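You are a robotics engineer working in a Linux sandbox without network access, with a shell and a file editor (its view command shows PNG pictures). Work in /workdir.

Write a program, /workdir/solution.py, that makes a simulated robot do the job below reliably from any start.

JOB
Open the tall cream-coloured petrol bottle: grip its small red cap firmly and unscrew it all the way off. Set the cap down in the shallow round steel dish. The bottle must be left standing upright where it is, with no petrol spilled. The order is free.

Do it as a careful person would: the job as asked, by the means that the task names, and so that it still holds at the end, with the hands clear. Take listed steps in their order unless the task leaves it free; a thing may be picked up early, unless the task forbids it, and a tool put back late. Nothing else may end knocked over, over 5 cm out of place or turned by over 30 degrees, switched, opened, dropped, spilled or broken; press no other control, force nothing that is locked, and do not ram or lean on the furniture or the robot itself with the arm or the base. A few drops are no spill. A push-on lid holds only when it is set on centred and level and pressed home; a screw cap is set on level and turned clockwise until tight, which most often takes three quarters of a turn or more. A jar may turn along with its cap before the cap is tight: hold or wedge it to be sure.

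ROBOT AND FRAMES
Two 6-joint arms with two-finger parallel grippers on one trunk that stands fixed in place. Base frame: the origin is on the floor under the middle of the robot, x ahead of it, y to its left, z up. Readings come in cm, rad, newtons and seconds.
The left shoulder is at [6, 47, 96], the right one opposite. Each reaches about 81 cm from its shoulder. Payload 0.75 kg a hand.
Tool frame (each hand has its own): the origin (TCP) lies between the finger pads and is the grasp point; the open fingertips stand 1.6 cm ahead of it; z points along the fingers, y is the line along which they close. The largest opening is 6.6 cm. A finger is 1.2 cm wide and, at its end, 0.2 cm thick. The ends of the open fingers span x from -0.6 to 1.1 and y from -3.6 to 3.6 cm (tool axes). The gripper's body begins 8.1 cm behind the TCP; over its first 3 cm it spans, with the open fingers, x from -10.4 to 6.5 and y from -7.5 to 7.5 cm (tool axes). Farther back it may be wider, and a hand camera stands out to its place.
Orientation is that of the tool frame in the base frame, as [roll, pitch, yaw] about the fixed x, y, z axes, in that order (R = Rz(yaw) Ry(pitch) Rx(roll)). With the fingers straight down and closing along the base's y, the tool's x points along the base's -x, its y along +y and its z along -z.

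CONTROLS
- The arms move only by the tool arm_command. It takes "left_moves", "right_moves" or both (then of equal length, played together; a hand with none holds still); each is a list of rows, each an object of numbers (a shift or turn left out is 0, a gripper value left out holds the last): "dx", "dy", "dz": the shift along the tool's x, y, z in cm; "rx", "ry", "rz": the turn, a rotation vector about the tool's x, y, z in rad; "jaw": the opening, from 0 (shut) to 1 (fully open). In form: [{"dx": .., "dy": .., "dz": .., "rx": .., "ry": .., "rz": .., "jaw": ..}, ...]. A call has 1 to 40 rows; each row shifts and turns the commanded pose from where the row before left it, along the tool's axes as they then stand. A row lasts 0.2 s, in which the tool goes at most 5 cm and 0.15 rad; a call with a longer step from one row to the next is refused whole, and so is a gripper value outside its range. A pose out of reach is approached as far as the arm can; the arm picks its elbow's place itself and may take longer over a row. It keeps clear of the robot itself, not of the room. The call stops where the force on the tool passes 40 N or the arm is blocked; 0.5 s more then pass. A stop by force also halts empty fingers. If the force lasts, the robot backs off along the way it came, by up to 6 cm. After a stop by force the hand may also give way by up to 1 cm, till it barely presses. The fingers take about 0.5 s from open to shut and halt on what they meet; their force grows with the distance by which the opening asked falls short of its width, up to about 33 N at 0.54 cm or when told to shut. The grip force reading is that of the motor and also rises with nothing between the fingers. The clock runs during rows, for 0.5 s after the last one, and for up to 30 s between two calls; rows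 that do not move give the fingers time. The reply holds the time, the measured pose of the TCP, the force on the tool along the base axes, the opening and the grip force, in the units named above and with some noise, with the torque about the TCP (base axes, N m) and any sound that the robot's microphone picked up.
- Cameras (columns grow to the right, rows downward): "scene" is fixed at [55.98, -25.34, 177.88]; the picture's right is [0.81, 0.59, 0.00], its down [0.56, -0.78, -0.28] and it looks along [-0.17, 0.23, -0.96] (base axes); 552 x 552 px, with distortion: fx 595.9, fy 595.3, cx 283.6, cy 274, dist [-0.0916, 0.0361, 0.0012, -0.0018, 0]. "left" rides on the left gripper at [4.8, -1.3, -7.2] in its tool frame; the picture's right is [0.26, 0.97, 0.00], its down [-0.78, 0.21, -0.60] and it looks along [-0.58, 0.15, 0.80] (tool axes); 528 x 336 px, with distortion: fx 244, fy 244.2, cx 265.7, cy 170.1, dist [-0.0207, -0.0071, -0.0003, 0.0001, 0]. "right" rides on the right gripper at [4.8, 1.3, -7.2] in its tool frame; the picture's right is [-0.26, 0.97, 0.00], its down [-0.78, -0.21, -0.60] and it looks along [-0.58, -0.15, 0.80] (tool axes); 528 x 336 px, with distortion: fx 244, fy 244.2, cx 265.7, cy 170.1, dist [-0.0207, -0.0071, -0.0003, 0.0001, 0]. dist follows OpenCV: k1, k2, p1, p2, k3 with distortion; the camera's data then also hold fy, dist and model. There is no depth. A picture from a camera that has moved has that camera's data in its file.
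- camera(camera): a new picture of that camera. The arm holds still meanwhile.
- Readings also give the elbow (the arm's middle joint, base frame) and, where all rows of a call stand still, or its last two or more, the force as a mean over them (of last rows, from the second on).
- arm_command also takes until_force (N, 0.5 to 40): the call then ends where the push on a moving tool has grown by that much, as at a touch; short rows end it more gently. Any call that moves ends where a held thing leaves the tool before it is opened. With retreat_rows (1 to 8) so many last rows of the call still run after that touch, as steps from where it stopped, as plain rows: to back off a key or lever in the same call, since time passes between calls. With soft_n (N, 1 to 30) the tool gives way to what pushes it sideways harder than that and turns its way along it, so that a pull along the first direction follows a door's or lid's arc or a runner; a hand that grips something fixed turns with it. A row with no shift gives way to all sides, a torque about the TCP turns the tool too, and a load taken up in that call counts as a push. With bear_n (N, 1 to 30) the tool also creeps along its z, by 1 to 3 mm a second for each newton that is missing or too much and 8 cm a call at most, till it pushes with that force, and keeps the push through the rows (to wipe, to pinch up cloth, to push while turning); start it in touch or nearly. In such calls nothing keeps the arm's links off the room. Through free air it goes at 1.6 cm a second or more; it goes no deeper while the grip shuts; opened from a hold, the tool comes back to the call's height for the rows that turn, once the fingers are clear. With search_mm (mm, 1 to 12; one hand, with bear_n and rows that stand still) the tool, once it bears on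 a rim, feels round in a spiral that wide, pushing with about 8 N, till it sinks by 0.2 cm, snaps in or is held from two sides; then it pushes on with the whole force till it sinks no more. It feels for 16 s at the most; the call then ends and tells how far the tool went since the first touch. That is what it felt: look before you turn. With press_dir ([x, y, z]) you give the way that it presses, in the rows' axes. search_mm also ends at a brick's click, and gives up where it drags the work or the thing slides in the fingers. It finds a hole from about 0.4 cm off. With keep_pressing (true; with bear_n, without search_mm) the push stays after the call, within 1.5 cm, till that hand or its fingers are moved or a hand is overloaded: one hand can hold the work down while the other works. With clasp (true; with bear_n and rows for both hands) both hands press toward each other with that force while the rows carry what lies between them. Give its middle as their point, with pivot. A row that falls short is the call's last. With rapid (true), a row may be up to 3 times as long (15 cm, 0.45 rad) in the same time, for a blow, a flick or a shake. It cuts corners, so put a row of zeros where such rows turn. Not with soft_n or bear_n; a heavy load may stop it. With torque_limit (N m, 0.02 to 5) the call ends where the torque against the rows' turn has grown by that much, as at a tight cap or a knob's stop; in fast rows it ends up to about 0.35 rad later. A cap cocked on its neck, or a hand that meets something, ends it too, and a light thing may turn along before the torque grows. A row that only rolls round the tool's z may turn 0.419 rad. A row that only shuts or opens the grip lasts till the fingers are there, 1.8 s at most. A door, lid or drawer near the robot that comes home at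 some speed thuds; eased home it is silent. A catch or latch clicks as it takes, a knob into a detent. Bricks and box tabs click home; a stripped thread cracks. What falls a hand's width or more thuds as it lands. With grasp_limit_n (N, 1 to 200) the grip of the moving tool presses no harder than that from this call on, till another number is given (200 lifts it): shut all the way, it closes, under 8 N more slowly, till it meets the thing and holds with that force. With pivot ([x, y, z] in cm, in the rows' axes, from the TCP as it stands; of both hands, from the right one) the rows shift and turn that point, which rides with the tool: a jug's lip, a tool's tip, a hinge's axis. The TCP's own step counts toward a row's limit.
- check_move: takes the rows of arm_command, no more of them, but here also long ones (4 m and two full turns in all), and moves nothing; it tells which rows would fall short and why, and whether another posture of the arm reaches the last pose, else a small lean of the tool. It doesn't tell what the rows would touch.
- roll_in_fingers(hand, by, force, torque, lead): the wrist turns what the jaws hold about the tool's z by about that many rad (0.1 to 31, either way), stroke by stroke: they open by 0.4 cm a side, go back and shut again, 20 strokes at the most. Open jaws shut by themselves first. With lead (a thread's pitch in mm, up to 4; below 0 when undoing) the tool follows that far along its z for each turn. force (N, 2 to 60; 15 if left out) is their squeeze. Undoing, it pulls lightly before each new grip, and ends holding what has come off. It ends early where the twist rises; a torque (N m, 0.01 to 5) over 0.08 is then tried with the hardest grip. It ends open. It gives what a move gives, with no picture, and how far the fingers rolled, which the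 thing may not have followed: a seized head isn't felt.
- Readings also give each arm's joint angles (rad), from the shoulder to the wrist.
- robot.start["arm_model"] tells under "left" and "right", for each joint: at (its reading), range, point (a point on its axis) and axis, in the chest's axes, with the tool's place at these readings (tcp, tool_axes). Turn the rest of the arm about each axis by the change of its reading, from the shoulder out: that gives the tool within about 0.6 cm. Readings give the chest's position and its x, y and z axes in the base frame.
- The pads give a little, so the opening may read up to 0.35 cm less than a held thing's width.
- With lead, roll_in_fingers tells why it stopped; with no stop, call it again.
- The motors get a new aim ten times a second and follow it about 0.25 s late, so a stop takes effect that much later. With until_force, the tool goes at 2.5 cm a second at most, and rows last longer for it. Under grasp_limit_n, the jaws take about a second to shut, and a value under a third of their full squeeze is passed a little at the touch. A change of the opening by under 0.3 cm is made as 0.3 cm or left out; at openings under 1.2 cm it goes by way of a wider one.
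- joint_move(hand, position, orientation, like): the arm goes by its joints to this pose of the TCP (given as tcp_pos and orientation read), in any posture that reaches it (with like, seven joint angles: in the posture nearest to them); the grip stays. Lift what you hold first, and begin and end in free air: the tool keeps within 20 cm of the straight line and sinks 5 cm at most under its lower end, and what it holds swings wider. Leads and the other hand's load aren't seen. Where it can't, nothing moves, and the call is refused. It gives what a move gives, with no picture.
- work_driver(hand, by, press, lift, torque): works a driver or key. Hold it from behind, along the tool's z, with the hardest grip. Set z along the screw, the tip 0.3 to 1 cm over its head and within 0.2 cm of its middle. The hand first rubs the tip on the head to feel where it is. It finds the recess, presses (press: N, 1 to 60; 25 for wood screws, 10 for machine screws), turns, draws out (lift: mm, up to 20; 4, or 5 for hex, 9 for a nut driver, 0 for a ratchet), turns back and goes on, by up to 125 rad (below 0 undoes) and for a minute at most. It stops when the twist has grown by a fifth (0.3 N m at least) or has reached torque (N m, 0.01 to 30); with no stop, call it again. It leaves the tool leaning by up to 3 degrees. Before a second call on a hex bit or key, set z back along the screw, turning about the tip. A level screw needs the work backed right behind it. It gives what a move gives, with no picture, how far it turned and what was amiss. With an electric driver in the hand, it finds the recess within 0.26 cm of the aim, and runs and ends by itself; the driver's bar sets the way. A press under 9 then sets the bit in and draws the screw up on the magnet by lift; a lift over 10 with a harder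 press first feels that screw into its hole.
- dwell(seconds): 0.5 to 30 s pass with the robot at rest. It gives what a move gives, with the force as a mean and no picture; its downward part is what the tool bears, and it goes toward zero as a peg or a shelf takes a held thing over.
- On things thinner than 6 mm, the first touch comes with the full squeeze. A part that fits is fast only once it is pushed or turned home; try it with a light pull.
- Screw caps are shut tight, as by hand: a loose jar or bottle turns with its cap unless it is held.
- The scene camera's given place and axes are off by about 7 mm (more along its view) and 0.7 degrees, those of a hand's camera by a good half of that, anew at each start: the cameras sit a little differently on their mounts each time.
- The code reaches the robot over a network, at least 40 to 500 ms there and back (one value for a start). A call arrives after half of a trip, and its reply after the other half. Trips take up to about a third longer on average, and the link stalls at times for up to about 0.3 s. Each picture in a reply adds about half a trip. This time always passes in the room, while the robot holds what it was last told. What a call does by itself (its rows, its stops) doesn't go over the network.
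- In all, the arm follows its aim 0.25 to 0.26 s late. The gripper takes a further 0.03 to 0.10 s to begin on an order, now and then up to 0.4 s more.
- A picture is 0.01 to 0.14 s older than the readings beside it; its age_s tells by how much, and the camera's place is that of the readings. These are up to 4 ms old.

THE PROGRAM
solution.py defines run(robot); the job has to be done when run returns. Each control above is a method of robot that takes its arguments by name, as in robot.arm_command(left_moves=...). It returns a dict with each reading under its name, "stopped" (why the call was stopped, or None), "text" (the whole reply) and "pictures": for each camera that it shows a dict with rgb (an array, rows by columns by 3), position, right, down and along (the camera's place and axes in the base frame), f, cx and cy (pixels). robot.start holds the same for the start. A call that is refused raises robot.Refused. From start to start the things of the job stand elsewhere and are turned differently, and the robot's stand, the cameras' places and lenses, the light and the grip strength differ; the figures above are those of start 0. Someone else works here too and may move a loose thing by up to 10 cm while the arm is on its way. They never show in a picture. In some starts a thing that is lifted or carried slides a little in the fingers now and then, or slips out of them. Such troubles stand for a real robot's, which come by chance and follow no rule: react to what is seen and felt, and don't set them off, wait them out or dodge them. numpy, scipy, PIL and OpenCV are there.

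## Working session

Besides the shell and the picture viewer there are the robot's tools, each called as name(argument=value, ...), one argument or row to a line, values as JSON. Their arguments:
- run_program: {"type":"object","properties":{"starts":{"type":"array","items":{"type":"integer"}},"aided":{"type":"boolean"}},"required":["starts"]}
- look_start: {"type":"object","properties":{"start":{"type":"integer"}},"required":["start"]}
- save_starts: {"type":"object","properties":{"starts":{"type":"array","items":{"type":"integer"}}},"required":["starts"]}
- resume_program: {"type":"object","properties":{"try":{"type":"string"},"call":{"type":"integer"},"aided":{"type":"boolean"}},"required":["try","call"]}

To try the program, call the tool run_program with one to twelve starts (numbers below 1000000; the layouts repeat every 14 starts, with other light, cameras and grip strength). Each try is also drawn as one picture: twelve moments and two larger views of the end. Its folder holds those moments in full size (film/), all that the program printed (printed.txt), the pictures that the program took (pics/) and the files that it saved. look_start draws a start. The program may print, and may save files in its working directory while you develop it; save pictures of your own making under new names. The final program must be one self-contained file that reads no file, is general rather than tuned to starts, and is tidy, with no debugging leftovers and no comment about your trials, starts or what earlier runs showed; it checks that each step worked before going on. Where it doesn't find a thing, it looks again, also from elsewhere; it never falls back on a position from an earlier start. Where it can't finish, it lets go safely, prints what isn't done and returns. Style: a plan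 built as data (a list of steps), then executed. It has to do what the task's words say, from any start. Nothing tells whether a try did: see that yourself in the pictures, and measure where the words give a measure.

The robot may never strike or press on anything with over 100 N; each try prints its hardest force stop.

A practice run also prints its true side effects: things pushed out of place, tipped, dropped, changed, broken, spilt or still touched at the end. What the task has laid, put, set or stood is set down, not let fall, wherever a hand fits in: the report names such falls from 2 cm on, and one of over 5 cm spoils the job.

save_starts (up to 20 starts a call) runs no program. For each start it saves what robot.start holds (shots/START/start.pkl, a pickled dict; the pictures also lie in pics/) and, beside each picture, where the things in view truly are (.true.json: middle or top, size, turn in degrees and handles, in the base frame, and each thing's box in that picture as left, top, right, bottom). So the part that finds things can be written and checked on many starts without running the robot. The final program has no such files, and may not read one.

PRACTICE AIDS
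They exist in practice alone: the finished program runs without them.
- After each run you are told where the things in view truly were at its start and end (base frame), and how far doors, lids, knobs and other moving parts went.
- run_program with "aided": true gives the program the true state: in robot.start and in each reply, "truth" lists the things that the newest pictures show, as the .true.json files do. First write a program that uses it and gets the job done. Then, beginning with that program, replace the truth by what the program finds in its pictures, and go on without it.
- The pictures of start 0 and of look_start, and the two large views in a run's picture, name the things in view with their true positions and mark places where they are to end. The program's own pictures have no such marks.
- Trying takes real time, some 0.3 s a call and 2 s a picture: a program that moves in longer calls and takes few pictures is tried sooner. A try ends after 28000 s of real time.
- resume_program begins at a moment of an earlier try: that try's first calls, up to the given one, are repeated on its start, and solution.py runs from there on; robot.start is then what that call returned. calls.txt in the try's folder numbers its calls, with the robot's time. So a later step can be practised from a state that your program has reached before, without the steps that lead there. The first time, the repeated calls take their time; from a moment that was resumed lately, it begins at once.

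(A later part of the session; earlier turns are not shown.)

run_program(
  starts=[71,45,74,76,77,78,67,69],
  aided=true,
)

```text
start 71: the program ran to its end; ended at 296 s after 165 calls; force stops 0; side effects: none; picture: runs/021_start71/film.png
truly, at the start (base frame, cm): petrol bottle middle [44.2, -2.9, 90.4], turned -13.0 degrees; lid middle [44.2, -2.9, 102.3], turned -13.0 degrees; screw dish middle [40.9, -25.0, 80.1], turned 109.0 degrees
truly, at the end (base frame, cm): petrol bottle middle [44.5, -3.0, 90.4], turned -10.0 degrees; lid middle [34.8, -16.5, 78.8], turned 151.0 degrees; screw dish middle [40.9, -25.0, 80.1], turned 109.0 degrees
scenario 1 ('lay', (-7, 8))
Could not unscrew the cap and lift it off: staged.
Could not find the bottle, the cap and the dish: the cap is not found.
Could not find the bottle, the cap and the dish: the cap is not found.
Could not find the bottle, the cap and the dish: the cap is not found.
Could not find the bottle, the cap and the dish: the cap is not found.
Could not find the bottle, the cap and the dish: the cap is not found.
Could not find the bottle, the cap and the dish: the cap is not found.
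Not done: the cap is not in the dish.

start 45: the program ran to its end; ended at 179 s after 78 calls; force stops 0; side effects: petrol bottle/cap was dropped, not set down; picture: runs/021_start45/film.png
truly, at the start (base frame, cm): petrol bottle middle [41.4, 3.7, 90.4], turned -102.0 degrees; lid middle [41.4, 3.7, 102.3], turned -102.0 degrees; screw dish middle [39.2, -13.0, 80.1], turned 0.0 degrees
truly, at the end (base frame, cm): petrol bottle middle [41.4, 3.7, 90.4], turned -101.0 degrees; lid middle [41.6, -10.8, 80.2], turned -140.0 degrees; screw dish middle [39.2, -13.0, 80.1], turned 0.0 degrees
scenario 3 ('drop', ['place_cap', 'travel'], 1, 0.5)
Could not set the cap down in the dish: the cap slipped out of the fingers.
Not done: the cap fell and was not set down.

start 74: the program ran to its end; ended at 227 s after 113 calls; force stops 0; side effects: none; picture: runs/021_start74/film.png
truly, at the start (base frame, cm): petrol bottle middle [37.2, 8.0, 90.4], turned -85.0 degrees; lid middle [37.2, 8.0, 102.3], turned -85.0 degrees; screw dish middle [40.7, -13.2, 80.1], turned -158.0 degrees
truly, at the end (base frame, cm): petrol bottle middle [37.1, 8.1, 90.4], turned -83.0 degrees; lid middle [41.8, -11.8, 80.2], turned 135.0 degrees; screw dish middle [40.2, -12.9, 80.1], turned -159.0 degrees
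scenario 4 ('lay', (0, -10.5))
Could not unscrew the cap and lift it off: staged.
Done: the bottle stands open and its cap lies in the dish.

start 76: the program ran to its end; ended at 246 s after 119 calls; force stops 1, the hardest at 40 N; side effects: none; picture: runs/021_start76/film.png
truly, at the start (base frame, cm): petrol bottle middle [45.1, 10.8, 90.4], turned -123.0 degrees; lid middle [45.1, 10.8, 102.3], turned -123.0 degrees; screw dish middle [40.5, -31.0, 80.1], turned -72.0 degrees
truly, at the end (base frame, cm): petrol bottle middle [45.2, 10.7, 90.4], turned -124.0 degrees; lid middle [41.7, -31.0, 80.2], turned 47.0 degrees; screw dish middle [40.4, -31.0, 80.1], turned -73.0 degrees
scenario 6 ('lay', (3, 10.5))
Could not unscrew the cap and lift it off: staged.
Done: the bottle stands open and its cap lies in the dish.

start 77: the program ran to its end; ended at 233 s after 119 calls; force stops 2, the hardest at 59 N; side effects: none; picture: runs/021_start77/film.png
truly, at the start (base frame, cm): petrol bottle middle [49.1, 9.7, 90.4], turned 137.0 degrees; lid middle [49.1, 9.7, 102.3], turned 137.0 degrees; screw dish middle [50.8, -24.5, 80.1], turned 105.0 degrees
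truly, at the end (base frame, cm): petrol bottle middle [49.1, 9.6, 90.4], turned 137.0 degrees; lid middle [50.3, -22.7, 80.2], turned 0.0 degrees; screw dish middle [50.6, -24.2, 80.1], turned 106.0 degrees
truly, parts that move: toolbox hasp turns from 186 (shut) to 0 (open) degrees: -0 at the start, -0 to -0 on the way, -0 at the end
scenario 7 ('lay', (-10.5, 0))
Could not unscrew the cap and lift it off: staged.
Done: the bottle stands open and its cap lies in the dish.

start 78: the program ran to its end; ended at 241 s after 108 calls; force stops 0; side effects: none; picture: runs/021_start78/film.png
truly, at the start (base frame, cm): petrol bottle middle [51.2, -3.0, 90.4], turned -58.0 degrees; lid middle [51.2, -3.0, 102.3], turned -58.0 degrees; screw dish middle [49.7, -30.5, 80.1], turned 110.0 degrees
truly, at the end (base frame, cm): petrol bottle middle [51.3, -3.1, 90.4], turned -55.0 degrees; lid middle [51.0, -29.2, 80.2], turned 140.0 degrees; screw dish middle [49.6, -30.5, 80.1], turned 111.0 degrees
scenario 8 ('lay', (-4, 10))
Could not unscrew the cap and lift it off: staged.
Done: the bottle stands open and its cap lies in the dish.

start 67: the program ran to its end; ended at 203 s after 98 calls; force stops 0; side effects: none; picture: runs/021_start67/film.png
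truly, at the start (base frame, cm): petrol bottle middle [44.9, 15.4, 90.4], turned -80.0 degrees; lid middle [44.9, 15.4, 102.3], turned -80.0 degrees; screw dish middle [36.1, -11.5, 80.1], turned 7.0 degrees
truly, at the end (base frame, cm): petrol bottle middle [45.1, 15.3, 90.4], turned -80.0 degrees; lid middle [35.8, -11.4, 80.2], turned 163.0 degrees; screw dish middle [35.8, -11.3, 80.1], turned 7.0 degrees
scenario 11 ('lay', (10.5, 0))
Could not unscrew the cap and lift it off: something is in the way under the hand.
Done: the bottle stands open and its cap lies in the dish.

start 69: the program ran to its end; ended at 371 s after 167 calls; force stops 11, the hardest at 51 N; side effects: none; picture: runs/021_start69/film.png
truly, at the start (base frame, cm): petrol bottle middle [46.3, 5.9, 90.4], turned -92.0 degrees; lid middle [46.3, 5.9, 102.3], turned -92.0 degrees; screw dish middle [43.8, -16.9, 80.1], turned 125.0 degrees
truly, at the end (base frame, cm): petrol bottle middle [46.4, 6.1, 90.4], turned -88.0 degrees; lid middle [44.6, -17.7, 80.2], turned 135.0 degrees; screw dish middle [44.1, -17.3, 80.1], turned 126.0 degrees
truly, parts that move: toolbox hasp turns from 186 (shut) to 0 (open) degrees: -0 at the start, -0 to -0 on the way, -0 at the end
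scenario 13 ('lay', (-8, -7))
Could not unscrew the cap and lift it off: staged.
Could not pick the cap up: the right arm is held up (stopped in row 5 (right hand): the force on the tool passed its limit at 48 N (the readings are from after the stop); the commanded pose is now the measured one).
Could not pick the cap up: the right arm is held up (stopped in row 4 (right hand): the force on the tool passed its limit at 46 N (the readings are from after the stop); the commanded pose is now the measured one).
Could not pick the cap up: the right arm is held up (stopped in row 4 (right hand): the force on the tool passed its limit at 51 N (the readings are from after the stop); the commanded pose is now the measured one).
Done: the bottle stands open and its cap lies in the dish.
```

```bash
cd /workdir/dev; wc -l main.py; sed -n 1,330p main.py
```

```text
1084 main.py
"""Unscrew the red cap of the petrol bottle and set it down in the steel dish.

The left hand holds the bottle by its conical shoulder. The right hand takes the
cap from the side and swings round the bottle's axis, stroke by stroke, until a
light pull lifts the cap off. The scene camera finds things roughly; each hand
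steers the last centimetres by its own camera. Lengths are in cm, angles in rad.
"""
from collections import namedtuple
from dataclasses import dataclass
from itertools import product

import cv2
import numpy as np
from numpy.linalg import norm
from scipy import ndimage
from scipy.spatial.transform import Rotation

UP = np.array([0.0, 0.0, 1.0])
DEG = np.pi / 180

# The things of the job.
BENCH_Z = 78.0
BENCH_AREA = ((24, -65), (72, 55))
SHARED_AREA = ((20, -32), (68, 40))     # the part of the bench that both arms can get at
CAP_Z = BENCH_Z + 24.3
CAP_R, CAP_H = 1.7, 1.6
COLLAR_H = 0.22
COLLAR_DROP = 1.2               # from the middle of the tight cap to the red collar under it
MOUTH_R = 1.35
BOTTLE_PROFILE = ((BENCH_Z + 16.5, BENCH_Z + 22.5), (4.1, 1.7))     # heights, radii
DISH_FLOOR_R, DISH_FLOOR_H = 6.25, 1.4
DISH_RIM_R, DISH_RIM_H = 7.3, 4.2
DISH_WALL_R = (DISH_FLOOR_R + DISH_RIM_R) / 2

# The hands. Points and boxes are in the tool frame.
FULL_GAP = 6.6
RELEASE_GAP = 5.4
PINCH = np.array([0.4, 0.0, 0.2])       # where a held cap sits
CAMERA = np.array([4.8, 0.0, -7.2])
FINGER_OUTLINE = np.array([[1.73, 1.83, -2.5], [1.06, -0.11, 1.3], [0.07, -0.12, 1.3], [-1.63, 0.33, -3.5]])
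HAND_BOXES = (((0, 1.1), (-3.1, 3.1), (-1, 1.3)), ((-1, 1.6), (-4.2, 4.2), (-3, -2)), ((-2, 2.5), (-5.5, 5.5), (-6, -4)),
              ((-3, 6.5), (-6, 6), (-8, -6)), ((-10.4, 6.5), (-7.5, 7.5), (-11, -8)),
              ((-15, 0), (-3.5, 3.5), (-16, -9)), ((-5, 5), (-5, 5), (-24, -11)))
HAND_POINTS = np.array([p for box in HAND_BOXES for p in product(*(np.linspace(*span, 5) for span in box))])
FOREARM_R = 5.0

# The work.
LOOKOUTS = ((34, 0.5, 85 * DEG), (32, 0.3, 75 * DEG), (30, 0.15, 65 * DEG))  # x, share of the shoulder's y, pitch
CLEAR_SIGHT = 0.28              # the score from which a hand's picture counts in a search
HOLD_BELOW_CAP = 4.1
HOLD_PITCH = -8 * DEG
HOLD_APPROACH = ((13, 7), (10, 4), (6.5, 2.4), (3, 1.6), (0, 1.2))  # how far back and above, look by look
RUN_UP = 3.0                    # a run this long leaves every joint's friction acting the same way each time
MOST_LAG = 4.0                  # the soft arm is never aimed farther than this beyond its goal
FIRST_PULL_AFTER = 250 * DEG
PULL = 1.9
CLEAR_OF_NECK = 2.6
ROUNDS = 7

ON_BOTTLE, IN_HAND, LOOSE, IN_DISH = ANYWHERE = ("on the bottle", "in the hand", "loose", "in the dish")

Pose = namedtuple("Pose", "p R")
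Found = namedtuple("Found", "place score")
CapFit = namedtuple("CapFit", "centre drop lean strength quality")
LyingCap = namedtuple("LyingCap", "centre misfit")
Stroke = namedtuple("Stroke", "pitch first last")
Reach = namedtuple("Reach", "spot heading pitch")
Step = namedtuple("Step", "name when action")


@dataclass
class Grip:
    """A way to take the cap: where the hand sees it, and where the soft arm must aim to get there."""
    heading: float
    pitch: float
    seen: np.ndarray
    aim: np.ndarray


class Trouble(Exception):
    """A step did not work."""


# ---------------------------------------------------------------- geometry

def unit(v):
    return v / norm(v, axis=-1, keepdims=True)


def level(heading):
    return np.array([np.cos(heading), np.sin(heading), 0.0])


def bearing(v):
    return np.arctan2(v[1], v[0])


def apart(a, b):
    """The level distance between points."""
    return norm((a - b)[..., :2], axis=-1)


def turn(vector):
    return Rotation.from_rotvec(vector).as_matrix()


def turn_of(R):
    return Rotation.from_matrix(R).as_rotvec()


def hand_axes(heading, pitch, camera_up=False):
    """Tool axes for fingers that point along heading, dip by pitch and close in the level."""
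    z = level(heading) * np.cos(pitch) - UP * np.sin(pitch)
    y = level(heading + (-np.pi / 2 if camera_up else np.pi / 2))
    return np.column_stack([np.cross(y, z), y, z])


def pinch_pose(point, heading, pitch):
    R = hand_axes(heading, pitch)
    return Pose(point - R @ PINCH, R)


def shifted(pose, by):
    return Pose(pose.p + by, pose.R)


def backed(pose, by):
    return shifted(pose, -by * pose.R[:, 2])


def between(start, goal, step, turn_step=4 * DEG, pivot=np.zeros(3)):
    """The poses after start on the way to goal; the pivot, a point of the tool, goes in a line."""
    a, b = start.p + start.R @ pivot, goal.p + goal.R @ pivot
    swing = turn_of(goal.R @ start.R.T)
    count = int(max(norm(b - a) / step, norm(swing) / turn_step)) + 1
    axes = [(t, turn(t * swing) @ start.R) for t in np.arange(1, count + 1) / count]
    return [Pose(a + t * (b - a) - R @ pivot, R) for t, R in axes]


def bottle_clearance(points, bottle):
    beside = apart(points, bottle) - np.interp(points[:, 2], *BOTTLE_PROFILE)
    return np.maximum(beside, points[:, 2] - CAP_Z - CAP_H / 2).min()


def dish_clearance(points, dish, solid=False):
    from_wall = apart(points, dish) - DISH_WALL_R
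    beside = (from_wall if solid else abs(from_wall)) - (DISH_RIM_R - DISH_WALL_R)
    return np.maximum(beside, points[:, 2] - BENCH_Z - DISH_RIM_H).min()


# ---------------------------------------------------------------- pictures

class View:
    """A picture with its camera's data."""

    def __init__(self, picture):
        self.rgb = np.asarray(picture["rgb"], np.float32)
        self.pos = np.array(picture["position"], float)
        self.R = Rotation.from_matrix(np.column_stack([picture[k] for k in ("right", "down", "along")])).as_matrix()
        self.K = np.array([[picture["f"], 0, picture["cx"]], [0, picture.get("fy", picture["f"]), picture["cy"]], [0, 0, 1.0]])
        self.dist = np.array(picture.get("dist", np.zeros(5)), float)
        r, g, b = np.moveaxis(cv2.GaussianBlur(self.rgb, (0, 0), 0.6), 2, 0)
        self.red_excess = np.maximum(r - g - 1.2 * np.maximum(g - b, 0), 0)
        self.red = self.red_excess / (r + g + b + 40)
        self.light = np.log(self.rgb.mean(2) + 15)

    def pixel(self, points):
        c = (points - self.pos) @ self.R
        x, y = (c[..., i] / np.maximum(c[..., 2], 1e-3) for i in (0, 1))
        k1, k2, p1, p2, k3 = self.dist
        r2 = np.minimum(x * x + y * y, 3)
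        g = 1 + r2 * (k1 + r2 * (k2 + r2 * k3))
        u = x * g + 2 * p1 * x * y + p2 * (r2 + 2 * x * x)
        v = y * g + p1 * (r2 + 2 * y * y) + 2 * p2 * x * y
        return np.stack([u * self.K[0, 0] + self.K[0, 2], v * self.K[1, 1] + self.K[1, 2]], -1)

    def rays(self, pixels):
        flat = cv2.undistortPoints(np.array(pixels, float).reshape(-1, 1, 2), self.K, self.dist)[:, 0]
        return unit(np.column_stack([flat, np.ones(len(flat))]) @ self.R.T)

    def blank_fingers(self, pose, gap):
        """Take the part of a hand's picture that the fingers and their load cover out of the brightness image."""
        rows, columns = np.indices(self.light.shape)
        rays = np.dstack([columns, rows, np.ones_like(rows)]) @ np.linalg.inv(self.K).T @ self.R.T @ pose.R
        camera = pose.R.T @ (self.pos - pose.p)
        _, y, z = np.moveaxis(camera + rays * (1.5 - camera[0]) / np.minimum(rays[..., :1], -1e-3), 2, 0)
        self.light[z < np.maximum(1.5 - 1.7 * np.maximum(abs(y) - gap / 2 - 0.3, 0), -2.9)] = np.nan

    def cream(self):
        r, g, b = np.moveaxis(cv2.GaussianBlur(self.rgb, (0, 0), 1) + 8, 2, 0)
        return ramp(r / g, 1.25, 1.17) * ramp(g / b, 0.98, 1.04) * ramp(g, 45, 70)

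    def red_outlines(self):
        """The outlines of the red patches, for several degrees of redness."""
        for threshold in (0.25, 0.15, 0.08):
            mask = cv2.morphologyEx((self.red > threshold).astype(np.uint8), cv2.MORPH_OPEN, np.ones((5, 5), np.uint8))
            for outline in cv2.findContours(mask, cv2.RETR_EXTERNAL, cv2.CHAIN_APPROX_NONE)[0]:
                if cv2.contourArea(outline) > 60:
                    yield outline


def ramp(value, zero, one):
    return np.clip((value - zero) / (one - zero), 0, 1)


def sample(image, pixels):
    return ndimage.map_coordinates(image, [pixels[..., 1], pixels[..., 0]], order=1, cval=np.nan)


def fall(image, pixels, normals, reach):
    """By how much the image falls across each pixel, along its normal."""
    return np.nan_to_num(sample(image, pixels - reach * normals) - sample(image, pixels + reach * normals))


def edge_normals(view, points, tangents):
    pixels = view.pixel(points)
    along = unit(view.pixel(points + 0.01 * tangents) - pixels)
    return pixels, np.column_stack([along[:, 1], -along[:, 0]])


def finger_offset(views):
    """How far from their places the open fingers appear in (view, pose) pairs, in tool axes, and how well."""
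    points, tangents = [], []
    for side in (1, -1):
        corners = (FINGER_OUTLINE + [0, FULL_GAP / 2, 0]) * [1, side, 1]
        for a, b, count in zip(corners, corners[1:], (20, 8, 20)):
            points.append(a + np.linspace(0.1, 0.9, count)[:, None] * (b - a))
            tangents.append(np.tile(side * (b - a), (count, 1)))
    points, tangents = np.concatenate(points), np.concatenate(tangents)
    offset, best = np.zeros(3), 0.0
    for span, count, blur in ((1.3, 21, 1.5), (0.24, 9, 0.8), (0.08, 9, 0.6)):
        shifts = offset + np.array(list(product(np.linspace(-span, span, count), repeat=3)))
        score = np.zeros(len(shifts))
        for view, pose in views:
            pixels, normals = edge_normals(view, pose.p + (points + offset) @ pose.R.T, tangents @ pose.R.T)
            normals *= np.sign(normals[24] @ (pixels[72] - pixels[24]))
            moved = view.pixel(pose.p + (points + shifts[:, None]) @ pose.R.T)
            bright = cv2.GaussianBlur(view.rgb.max(2), (0, 0), blur)
            behind = np.nan_to_num(sample(bright, pixels + 12 * normals), nan=255)
            score += np.tanh(-3 * fall(bright, moved, normals, 1.6 * blur) / (behind + 40)).mean(1) / len(views)
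        offset, best = shifts[score.argmax()], score.max()
    return Found(offset, best)


# The cap, seen from close by

SIDE_POINTS, ARC_POINTS = 14, 24


def front_arc(eye, angles):
    """Points round the cap's upright axis, at angles from the side that faces the eye."""
    facing = bearing(eye) + np.asarray(angles)
    return CAP_R * np.column_stack([np.cos(facing), np.sin(facing), np.zeros(len(facing))])


def cap_edges(view, centre, drop, lean):
    """Edge points of the cap's sides, of its rims and of the collar: offsets, pixels and the way in which the red ends."""
    R = turn(lean)
    eye = R.T @ (view.pos - centre)
    limb = np.arccos(min(CAP_R / norm(eye[:2]), 0.99))
    near = np.linspace(-0.8, 0.8, ARC_POINTS) * limb
    far = np.pi + np.linspace(-0.8, 0.8, ARC_POINTS) * (np.pi - limb)
    edges = []
    for angle in (limb, -limb):
        out = front_arc(eye, np.full(SIDE_POINTS, angle))
        edges.append((out + np.outer(np.linspace(-0.65, 0.65, SIDE_POINTS), UP), np.tile(UP, (SIDE_POINTS, 1)), out))
    arcs = [(far, CAP_H / 2, 1)] if eye[2] > CAP_H / 2 + 0.05 * norm(eye) else []
    arcs += [(near, CAP_H / 2, 1), (near, -CAP_H / 2, -1), (near, COLLAR_H / 2 - drop, 1), (near, -COLLAR_H / 2 - drop, -1)]
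    for angles, height, way in arcs:
        edges.append((front_arc(eye, angles) + height * UP, front_arc(eye, angles + np.pi / 2),
                      np.tile(way * UP, (ARC_POINTS, 1))))
    points, tangents, outward = (np.concatenate(part) @ R.T for part in zip(*edges))
    pixels, normals = edge_normals(view, centre + points, tangents)
    normals *= np.sign(((view.pixel(centre + points + 0.01 * outward) - pixels) * normals).sum(1))[:, None]
    return points, pixels, normals


def match_cap(view, guess, scales, drops, leans, span):
    """The best outline of those that differ so from the guess and lie up to span pixels off it.

    A good outline has strong edges, and no red beside the cap's two sides.
    """
    rows, columns = view.red.shape
    red = cv2.GaussianBlur(view.red, (0, 0), 1.0)
    down, across = np.gradient(red)
    shifts = np.array(list(product(range(-span, span + 1), repeat=2)))[:, None]

    def at(image, pixels):
        u, v = np.moveaxis(np.round(pixels).astype(int) + shifts, 2, 0)
        return image[v.clip(0, rows - 1), u.clip(0, columns - 1)]

    fits = []
    for scale, drop, lean in product(scales, drops, leans):
        centre = view.pos + (guess - view.pos) * scale
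        _, pixels, normals = cap_edges(view, centre, drop, lean)
        slope = at(across, pixels) * normals[:, 0] + at(down, pixels) * normals[:, 1]
        beside = at(red, (pixels + 4 * normals)[:2 * SIDE_POINTS])
        score = -slope.clip(-0.05, 0.05).sum(1) - 0.1 * ramp(beside, 0.08, 0.2).sum(1)
        ray = view.rays(view.pixel(centre) + shifts[score.argmax(), 0])[0]
        fits.append(CapFit(view.pos + ray * norm(centre - view.pos), drop, lean, score.max(), 0.0))
    return max(fits, key=lambda fit: fit.strength - 3 * norm(fit.lean) ** 2)


def fit_cap(view, rough):
    """Refine a rough match of cap and collar. They may seem to lean, as the hand's turn is read only roughly."""
    sight = unit(rough.centre - view.pos)
    across = unit(np.cross(sight, UP))
    leans = [(roll * sight + tip * across) * DEG for roll, tip in product((-4, 0, 4), range(-12, 13, 4))]
    centre, drop, lean, strength, _ = match_cap(
        view, rough.centre, np.exp(np.linspace(-0.075, 0.075, 7)), (rough.drop - 0.05, rough.drop + 0.05), leans, 6)
    for width in (2.4, 2.0, 1.6, 1.6):
        points, pixels, normals = cap_edges(view, centre, drop, lean)
        steps = np.arange(-width, width + 0.01, 0.2)
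        falls = fall(view.red_excess, pixels[:, None] + steps[:, None] * normals[:, None], normals[:, None], 0.8)
        miss = steps[(falls * (1 - 0.3 * (steps / width) ** 2)).argmax(1)]
        contrast = fall(view.red, pixels + miss[:, None] * normals, normals, 1.5)
        on_collar = (np.arange(len(points)) >= len(points) - 2 * ARC_POINTS)[:, None]
        J = np.column_stack([((view.pixel(centre + points + 0.01 * way) - pixels) * normals).sum(1) / 0.01
                             for way in (*np.eye(3), -UP * on_collar, np.cross(sight, points), np.cross(across, points))])
        change = np.zeros(6)
        for _ in range(6):
            weight = ramp(contrast, 0, 0.1) / (1 + ((miss - J @ change) / 0.6) ** 2)
            change = np.linalg.solve(J.T @ (weight[:, None] * J) + np.diag([1, 1, 1, 10, 300, 300]), J.T @ (weight * miss))
        centre, drop, lean = centre + change[:3], drop + change[3], lean + change[4] * sight + change[5] * across
    return CapFit(centre, drop, lean, strength, np.mean((abs(miss - J @ change) < 1) & (contrast > 0.03)))


def find_cap_near(view, guess, within, drop=COLLAR_DROP):
    """The cap on the bottle in a close picture, or None."""
    seeds = []
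```

```bash
cd /workdir; ls runs | tail -30; cat runs/021_start71/printed.txt | head -60
```

```text
018_start210
018_start211
019_start212
019_start213
019_start214
019_start215
019_start216
019_start217
019_start218
019_start219
019_start220
019_start221
019_start222
019_start223
020_start45
020_start57
020_start60
020_start67
020_start69
020_start70
020_start75
020_start76
021_start45
021_start67
021_start69
021_start71
021_start74
021_start76
021_start77
021_start78
scenario 1 ('lay', (-7, 8))
Could not unscrew the cap and lift it off: staged.
Could not find the bottle, the cap and the dish: the cap is not found.
Could not find the bottle, the cap and the dish: the cap is not found.
Could not find the bottle, the cap and the dish: the cap is not found.
Could not find the bottle, the cap and the dish: the cap is not found.
Could not find the bottle, the cap and the dish: the cap is not found.
Could not find the bottle, the cap and the dish: the cap is not found.
Not done: the cap is not in the dish.
```

```bash
cd /workdir/dev; sed -n 330,720p main.py
```

```text
    seeds = []
    for seed in [guess] + [fit_lying_cap(view, outline, [UP]).centre for outline in view.red_outlines()]:
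        if norm(seed - guess) < within + 3 and abs(seed[2] - CAP_Z) < 7 and all(norm(seed - s) > 0.8 for s in seeds):
            seeds.append(seed)
    matches = [match_cap(view, seed, np.exp(np.linspace(-0.25, 0.25, 15)), (drop, drop + 0.15), [np.zeros(3)],
                         int(min(25, 0.8 * view.K[0, 0] / norm(seed - view.pos)))) for seed in seeds]
    fits = [fit_cap(view, rough) for rough in sorted(matches, key=lambda fit: -fit.strength)[:3]]
    best = max(fits, key=lambda fit: fit.strength, default=None)
    return best if best and best.quality > 0.5 and best.strength > 3 and norm(best.centre - guess) < within else None


def bare_neck(view, centre):
    """How much bare neck shows between the held cap and the collar."""
    depths = np.arange(0, 3.6, 0.04)
    points = centre + front_arc(view.pos - centre, np.linspace(-0.4, 0.4, 9)) - depths[:, None, None] * UP
    red = np.median(np.nan_to_num(sample(view.red, view.pixel(points))), axis=1)
    bare = red < 0.4 * np.median(red[depths < 0.4])
    first = bare.argmax()
    if not bare[first] or depths[first] > CAP_H / 2 + 0.8:
        return 0.0
    return 0.04 * np.append(bare[first:], False).argmin()


def fit_lying_cap(view, outline, axes):
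    """Where a cap is, with its axis one of these, that is as wide in all directions as this outline."""
    rays = view.rays(outline)
    sight = unit(rays.mean(0))
    ways = turn(np.outer(np.arange(12) * np.pi / 12, sight)) @ unit(np.cross(sight, view.R[:, 1]))
    spread = rays / (rays @ sight)[:, None] @ ways.T
    widths = np.ptp(spread, axis=0) + 1 / view.K[0, 0]
    middle = sight + (spread.max(0) + spread.min(0)) @ ways / len(ways)
    fits = []
    for axis in axes:
        true_widths = 2 * CAP_R * np.sqrt(1.0001 - (ways @ axis) ** 2) + CAP_H * abs(ways @ axis)
        distance = true_widths @ widths / (widths @ widths)
        fits.append(LyingCap(view.pos + distance * middle, np.std(true_widths - distance * widths)))
    return min(fits, key=lambda fit: fit.misfit)


def find_lying_cap(view, guess, within):
    """A cap that lies flat or on its side in a close picture, or None."""
    axes = [UP] + [level(angle) for angle in np.arange(0, 180, 10) * DEG]
    fits = [fit_lying_cap(view, outline, axes) for outline in view.red_outlines()]
    fits = [fit for fit in fits if fit.misfit < 0.2 and apart(fit.centre, guess) < within and abs(fit.centre[2] - guess[2]) < 4]
    return min(fits, key=lambda fit: fit.misfit + 0.02 * norm(fit.centre - view.pos), default=None)


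# The bench, seen from above

class Overhead:
    """A picture redrawn as seen from straight above, in level planes."""

    PER_CM, MARGIN = 4, 8

    def __init__(self, view, area):
        self.view = view
        self.x, self.y = np.meshgrid(*(np.arange(low - self.MARGIN, high + self.MARGIN, 1 / self.PER_CM)
                                       for low, high in zip(*area)))
        self.inside = (self.x >= area[0][0]) & (self.x <= area[1][0]) & (self.y >= area[0][1]) & (self.y <= area[1][1])

    def plane(self, image, z):
        pixels = self.view.pixel(np.dstack([self.x, self.y, np.full(self.x.shape, z)])).astype(np.float32)
        return cv2.remap(image, pixels[..., 0], pixels[..., 1], cv2.INTER_LINEAR, borderValue=np.nan)

    def ring_mean(self, plane, inner, outer, weight=np.ones_like):
        reach = np.arange(-int(outer * self.PER_CM), int(outer * self.PER_CM) + 1) / self.PER_CM
        x, y = np.meshgrid(reach, reach)
        ring = (np.hypot(x, y) >= inner) & (np.hypot(x, y) <= outer)
        kernel = (ring * weight(np.arctan2(y, x)) / ring.sum()).astype(np.float32)
        return cv2.filter2D(np.nan_to_num(plane).astype(np.float32), -1, kernel, borderType=cv2.BORDER_CONSTANT)

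    def circle(self, plane, radius, faint):
        """How well the edges run round each place at this radius, from -1 to 1."""
        gy, gx = np.gradient(cv2.GaussianBlur(plane, (0, 0), 0.8) * self.PER_CM)
        power = gx * gx + gy * gy + faint ** 2
        band = (radius - 0.32, radius + 0.32)
        return (self.ring_mean((gx * gx - gy * gy) / power, *band, lambda a: np.cos(2 * a))
                + self.ring_mean(2 * gx * gy / power, *band, lambda a: np.sin(2 * a)))

    def tinted(self, z):
        return ramp(self.plane(self.view.red, z), 0.01, 0.07)

    def red_disc(self, z):
        tinted = self.tinted(z)
        return ((self.ring_mean(tinted, 0, 1.2) + 2 * self.ring_mean(tinted, 1.2, 1.8)) / 3
                * (1 - self.ring_mean(tinted, 2.5, 3.3)) * self.circle(self.plane(self.view.red, z), CAP_R, 0.05).clip(0))

    def cream_shoulder(self):
        return self.ring_mean(self.plane(self.view.cream(), CAP_Z - 8), 2.5, 3.7)

    def beside_bottle(self, bottle, z):
        """The part of a low plane that the bottle does not cover."""
        eye, free = self.view.pos, np.ones(self.x.shape, bool)
        for height in np.arange(BENCH_Z + 4, min(CAP_Z + 1, eye[2] - 1)):
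            scale = (eye[2] - z) / (eye[2] - height)
            behind = eye + (bottle - eye) * scale
            free &= np.hypot(self.x - behind[0], self.y - behind[1]) > 3.2 * scale
        return free

    def best(self, score, z):
        i = np.unravel_index((score * self.inside).argmax(), score.shape)
        return Found(np.array([self.x[i], self.y[i], z]), float(score[i] * self.inside[i]))


def around(point, reach):
    return point[:2] - reach, point[:2] + reach


def find_capped_bottle(view, area=SHARED_AREA):
    """The most likely place of a red cap over a cream shoulder."""
    top = Overhead(view, area)
    return top.best(top.red_disc(CAP_Z + 0.3) * (0.3 + top.cream_shoulder()), CAP_Z)


def find_open_bottle(view, area):
    """The most likely place of a dark round mouth over a red collar and a cream shoulder."""
    top = Overhead(view, area)
    lip = top.plane(view.light, CAP_Z + 0.5)
    darker = top.ring_mean(top.plane(view.light, CAP_Z - 8), 2.5, 3.7) - top.ring_mean(lip, 0, 0.9)
    mouth = ramp(darker, 0.1, 0.5) * top.circle(lip, MOUTH_R, 0.3).clip(0) * (1 - top.ring_mean(top.tinted(CAP_Z + 0.5), 0, 0.9))
    collar = ramp(top.ring_mean(top.tinted(CAP_Z - COLLAR_DROP), 1.4, 2.1), 0.02, 0.15)
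    return top.best(mouth * collar * top.cream_shoulder(), CAP_Z)


def find_dish(view, area=BENCH_AREA, rises=(0,)):
    """The most likely place of the dish's floor, by the circles of floor and rim."""
    top, found = Overhead(view, area), []
    for rise in rises:
        floor = top.plane(view.light, BENCH_Z + DISH_FLOOR_H + rise)
        rim = top.plane(view.light, BENCH_Z + DISH_RIM_H + rise)
        seen = (top.ring_mean(np.isfinite(floor), DISH_FLOOR_R - 0.3, DISH_FLOOR_R + 0.3)
                + top.ring_mean(np.isfinite(rim), DISH_RIM_R - 0.3, DISH_RIM_R + 0.3))
        circles = (top.circle(floor, DISH_FLOOR_R, 0.15) + top.circle(rim, DISH_RIM_R, 0.15)) / np.sqrt(2 * np.maximum(seen, 1))
        bright = top.ring_mean(ramp(floor, 3.9, 4.4) - 1, 0, DISH_FLOOR_R) * 0.5 + 1
        found.append(top.best(circles * bright, BENCH_Z + DISH_FLOOR_H))
    return max(found, key=lambda entry: entry.score)


def red_in_dish(view, bottle, dish):
    """The area of red within the dish's rim, as a share of what a cap on its side covers."""
    middle, z = find_dish(view, around(dish, 4)).place, BENCH_Z + DISH_RIM_H
    top = Overhead(view, around(middle, 1))
    within = (np.hypot(top.x - middle[0], top.y - middle[1]) < DISH_FLOOR_R) & top.beside_bottle(bottle, z)
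    red = ramp(np.nan_to_num(top.plane(view.red, z)), 0.04, 0.1)
    return red[within].sum() / top.PER_CM ** 2 / (2 * CAP_R * CAP_H)


def find_loose_cap(view, bottle, dish):
    """The most likely place of a cap that lies on the bench or in the dish."""
    share = red_in_dish(view, bottle, dish)
    if share > 0.3:
        return Found(dish + CAP_H / 2 * UP, share)
    top, z = Overhead(view, BENCH_AREA), BENCH_Z + CAP_H
    return top.best(top.red_disc(z) * top.beside_bottle(bottle, z), z)


# ---------------------------------------------------------------- arms

class Arm:
    """One arm: its kinematics, its moves and its camera."""

    STRAIGHT_HAND = np.array([[0, 0, 1], [0, 1, 0], [-1, 0, 0]], float)

    def __init__(self, robot, side):
        self.robot, self.side = robot, side
        model = robot.start["arm_model"][side]
        shoulder, elbow, wrist = (np.array(model["point"][i]) for i in (1, 3, 5))
        self.shoulder = shoulder + robot.start["chest position"]
        self.upper, self.fore, self.hand = norm(elbow - shoulder), norm(wrist - elbow), norm(model["tcp"] - wrist)
        self.lowest_lift = np.arcsin((elbow - shoulder)[2] / self.upper) + model["at"][1] - model["range"][1][1]
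        self.rest = Pose(self.shoulder + [24, 0, 20], hand_axes(0, np.pi / 2))
        self.read(robot.start)
        self.aim = self.pose
        self.first_view = (View(robot.start["pictures"][side]), self.pose)
        self.camera_offset = None
        self.carrying = False

    def read(self, reply):
        self.reply = reply
        self.pose = Pose(np.array(reply[self.side + "_tcp_pos"], float),
                         Rotation.from_euler("xyz", reply[self.side + "_orientation"]).as_matrix())
        self.pinch = self.pose.p + self.pose.R @ PINCH
        self.gap = reply[self.side + "_finger_gap"]

    # Kinematics

    def heading_to(self, point):
        return bearing(point - self.shoulder)

    def joints(self, pose):
        """Swing, lift of the upper arm and of the forearm, and the wrist's roll, bend and roll."""
        wrist = pose.p - self.hand * pose.R[:, 2] - self.shoulder
        reach, a, b = norm(wrist), self.upper, self.fore
        rise = np.arcsin(wrist[2] / reach)
        upper = rise + np.arccos(np.clip((a * a + reach * reach - b * b) / (2 * a * reach), -1, 1))
        fore = rise - np.arccos(np.clip((b * b + reach * reach - a * a) / (2 * b * reach), -1, 1))
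        M = (turn(UP * bearing(wrist)) @ turn([0, -fore, 0])).T @ pose.R @ self.STRAIGHT_HAND.T
        return np.array([bearing(wrist), upper, fore,
                         np.arctan2(M[1, 0], -M[2, 0]), np.arccos(np.clip(M[0, 0], -1, 1)), np.arctan2(M[0, 1], M[0, 2])])

    def pose_at(self, joints):
        swing, upper, fore, roll, bend, twist = joints
        wrist = (self.shoulder + level(swing) * (self.upper * np.cos(upper) + self.fore * np.cos(fore))
                 + UP * (self.upper * np.sin(upper) + self.fore * np.sin(fore)))
        R = (Rotation.from_euler("ZY", [swing, -fore]) * Rotation.from_euler("XYX", [roll, bend, twist])).as_matrix()
        return Pose(wrist + self.hand * R[:, 0], R @ self.STRAIGHT_HAND)

    def reaches(self, pose, elbow=25 * DEG):
        """Whether the pose lies clear of the joints' limits, the stretched elbow and the straight wrist."""
        _, upper, fore, roll, bend, twist = self.joints(pose)
        return (elbow < upper - fore < 2.7 and upper > self.lowest_lift + 0.03
                and 0.2 < bend < 2.1 and max(abs(roll), abs(twist)) < 2.7)

    def body(self, pose):
        """Points on the hand and on the underside of the forearm."""
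        swing, _, fore = self.joints(pose)[:3]
        along = level(swing) * np.cos(fore) + UP * np.sin(fore)
        axis = pose.p - self.hand * pose.R[:, 2] - np.outer(np.linspace(0, self.fore, 10), along)
        sides = FOREARM_R * (np.outer([-1, 0, 1], level(swing + np.pi / 2)) - UP)
        return np.concatenate([pose.p + HAND_POINTS @ pose.R.T, (axis[:, None] + sides).reshape(-1, 3)])

    def sweep(self, start, goal):
        """The poses on the way by the joints."""
        a, b = self.joints(start), self.joints(goal)
        count = int(abs(b - a).max() / 0.08) + 1
        return [self.pose_at(a + t * (b - a)) for t in np.arange(1, count) / count] + [goal]

    def viewpoint(self, target, heading, pitch, place):
        """A pose, as steep as the arm reaches up to this pitch, that has the target at this place in the tool frame."""
        for dip in np.arange(pitch, 0, -5 * DEG):
            R = hand_axes(heading, dip)
            if self.reaches(Pose(target - R @ place, R)):
                return Pose(target - R @ place, R)
        raise Trouble(f"the {self.side} hand cannot get a view of the place")

    # Moves

    def follow(self, poses, gap=None):
        """Command these poses, about one a row. Returns why the arm stopped, or None."""
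        poses = [pose for a, b in zip([self.aim] + poses, poses) for pose in between(a, b, 3.5, 0.13)]
        stopped = None
        while poses and not stopped:
            rows = []
            for pose in poses[:40]:
                change = np.concatenate([self.aim.R.T @ (pose.p - self.aim.p), turn_of(self.aim.R.T @ pose.R)])
                rows.append(dict(zip(("dx", "dy", "dz", "rx", "ry", "rz"), map(float, change))))
                if gap is not None:
                    rows[-1]["jaw"] = float(gap / FULL_GAP)
                self.aim = pose
            reply = self.robot.arm_command(**{self.side + "_moves": rows})
            self.read(reply)
            stopped, poses = reply["stopped"], poses[40:]
            if stopped or f"{self.side} hand out of reach" in reply["text"]:
                self.aim = self.pose
        lost = bool(stopped) and "left the tool" in stopped
        if self.carrying and (not self.holds_cap() or lost and f"({self.side} hand)" in stopped):
            self.carrying = False
            raise Trouble("the cap slipped out of the fingers")
        if lost:
            raise Trouble("a hand lost its hold")
        return stopped

    def run(self, poses):
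        """Go through the poses. At long reach the joints' friction alone can trip the force limit, so carry on after a stop."""
        for _ in range(3):
            stopped = self.follow(poses + poses[-1:])
            if not stopped:
                return
            off = [norm(pose.p - self.aim.p) + self.hand * norm(turn_of(pose.R @ self.aim.R.T)) for pose in poses]
            nearest = int(np.argmin(off))
            if nearest == len(poses) - 1 and off[-1] < 1.5:
                return
            poses = between(self.aim, poses[nearest], 0.5) + poses[nearest + 1:]
        raise Trouble(f"the {self.side} arm is held up ({stopped})")

    def move(self, goal, step=1.5):
        self.run(between(self.aim, goal, step))

    def settle(self, goal, within):
        """Move in a line, and make up for the soft joints' lag until the hand reads the goal."""
        for _ in range(7):
            lag = self.aim.p - self.pose.p
            self.move(shifted(goal, lag * min(1, MOST_LAG / (norm(lag) + 1e-6))), 1.0)
            if norm(goal.p - self.pose.p) < within:
                return
        if norm(goal.p - self.pose.p) > within + 1:
            raise Trouble(f"the {self.side} hand does not get to its place")

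    def close_in(self, grip, see):
        """Bring the cap between the pads. Each correction takes a new run-up, since sticking joints ignore small steps."""
        for _ in range(5):
            goal = pinch_pose(grip.aim, grip.heading, grip.pitch)
            out, ready = backed(self.aim, RUN_UP), backed(goal, RUN_UP)
            self.run(between(self.aim, out, 1.1) + between(out, ready, 1.1, 5 * DEG, PINCH + [0, 0, RUN_UP])
                     + between(ready, goal, 0.7))
            grip.seen = see(self, grip.seen, 2.5)
            miss = grip.seen - self.pinch
            grip.aim = grip.aim + miss
            if (abs(self.pose.R.T @ miss) < [0.28, 0.3, 0.4]).all():
                return
            if norm(grip.aim - grip.seen) > MOST_LAG:
                break
        raise Trouble(f"the {self.side} hand does not get to the cap")

    def new_grip(self, seen, heading, pitch):
        return Grip(heading, pitch, seen, seen + self.aim.p - self.pose.p)

    def lower_to_touch(self, expected_z):
        """Go down until the hand no longer follows."""
        self.move(shifted(self.aim, UP * min(-0.6, expected_z + 2.5 - self.pose.p[2])), 0.7)
        free_lag = self.pose.p[2] - self.aim.p[2]
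        while self.aim.p[2] + free_lag > expected_z - 4.5:
            if self.follow([shifted(self.aim, -0.35 * UP)] * 2):
                return
            lag = self.pose.p[2] - self.aim.p[2]
            free_lag = min(free_lag, lag)
            if lag > free_lag + 0.65:
                return
        raise Trouble("nothing was felt under the hand")

    # Fingers and camera

    def set_gap(self, gap):
        for _ in range(3):
            if not self.follow([self.aim] * 3, gap):
                break
        if self.gap < gap - 0.6:
            raise Trouble(f"the {self.side} fingers do not open")

    def holds_cap(self):
        return 1.0 < self.gap < 4.0

    def take_cap(self):
        self.set_gap(0)
        if not self.holds_cap():
            raise Trouble("the fingers missed the cap")

    def raw_look(self):
        return View(self.robot.camera(camera=self.side)["pictures"][self.side])

    def look(self):
        view = self.raw_look()
        view.pos = view.pos - self.pose.R @ self.camera_offset
        view.blank_fingers(self.pose, self.gap)
        return view

    def calibrate(self):
        """Find where the camera really sits, from where it sees the open fingers."""
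        offset, score = finger_offset([self.first_view, (self.raw_look(), self.pose)])
        self.camera_offset = offset if score > 0.25 else np.zeros(3)


# ---------------------------------------------------------------- the job

class Job:
    def __init__(self, robot):
        self.robot = robot
        self.left, self.right = Arm(robot, "left"), Arm(robot, "right")
        self.bottle = self.dish = None          # where they were last seen
        self.dish_missed_at = None              # where a hand looked for the dish in vain
        self.lying_at = None                    # where the cap lies; None while it is on the bottle or in a hand
        self.tried_headings = []                # from where a hand has gone for the lying cap in vain
        self.taken_off = self.set_down = False
        self.bottle_stands = False
        self.hold_heading = None
        self.drop = COLLAR_DROP
        self.turned = 0.0
        self.views = []

    @property
    def carrier(self):
        return next((arm for arm in (self.right, self.left) if arm.carrying), None)

    @property
    def cap_is(self):
        if self.carrier:
            return IN_HAND
        if not self.taken_off:
            return ON_BOTTLE
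        return IN_DISH if self.lying_at is not None and self.over_dish(self.lying_at) else LOOSE

    def over_dish(self, point):
        return apart(point, self.dish) < DISH_WALL_R

    # Getting about

    def clearance(self, arm, pose):
        points = arm.body(pose)
        room = [points[:, 2].min() - BENCH_Z]
        if self.bottle is not None:
            room.append(bottle_clearance(points, self.bottle))
```

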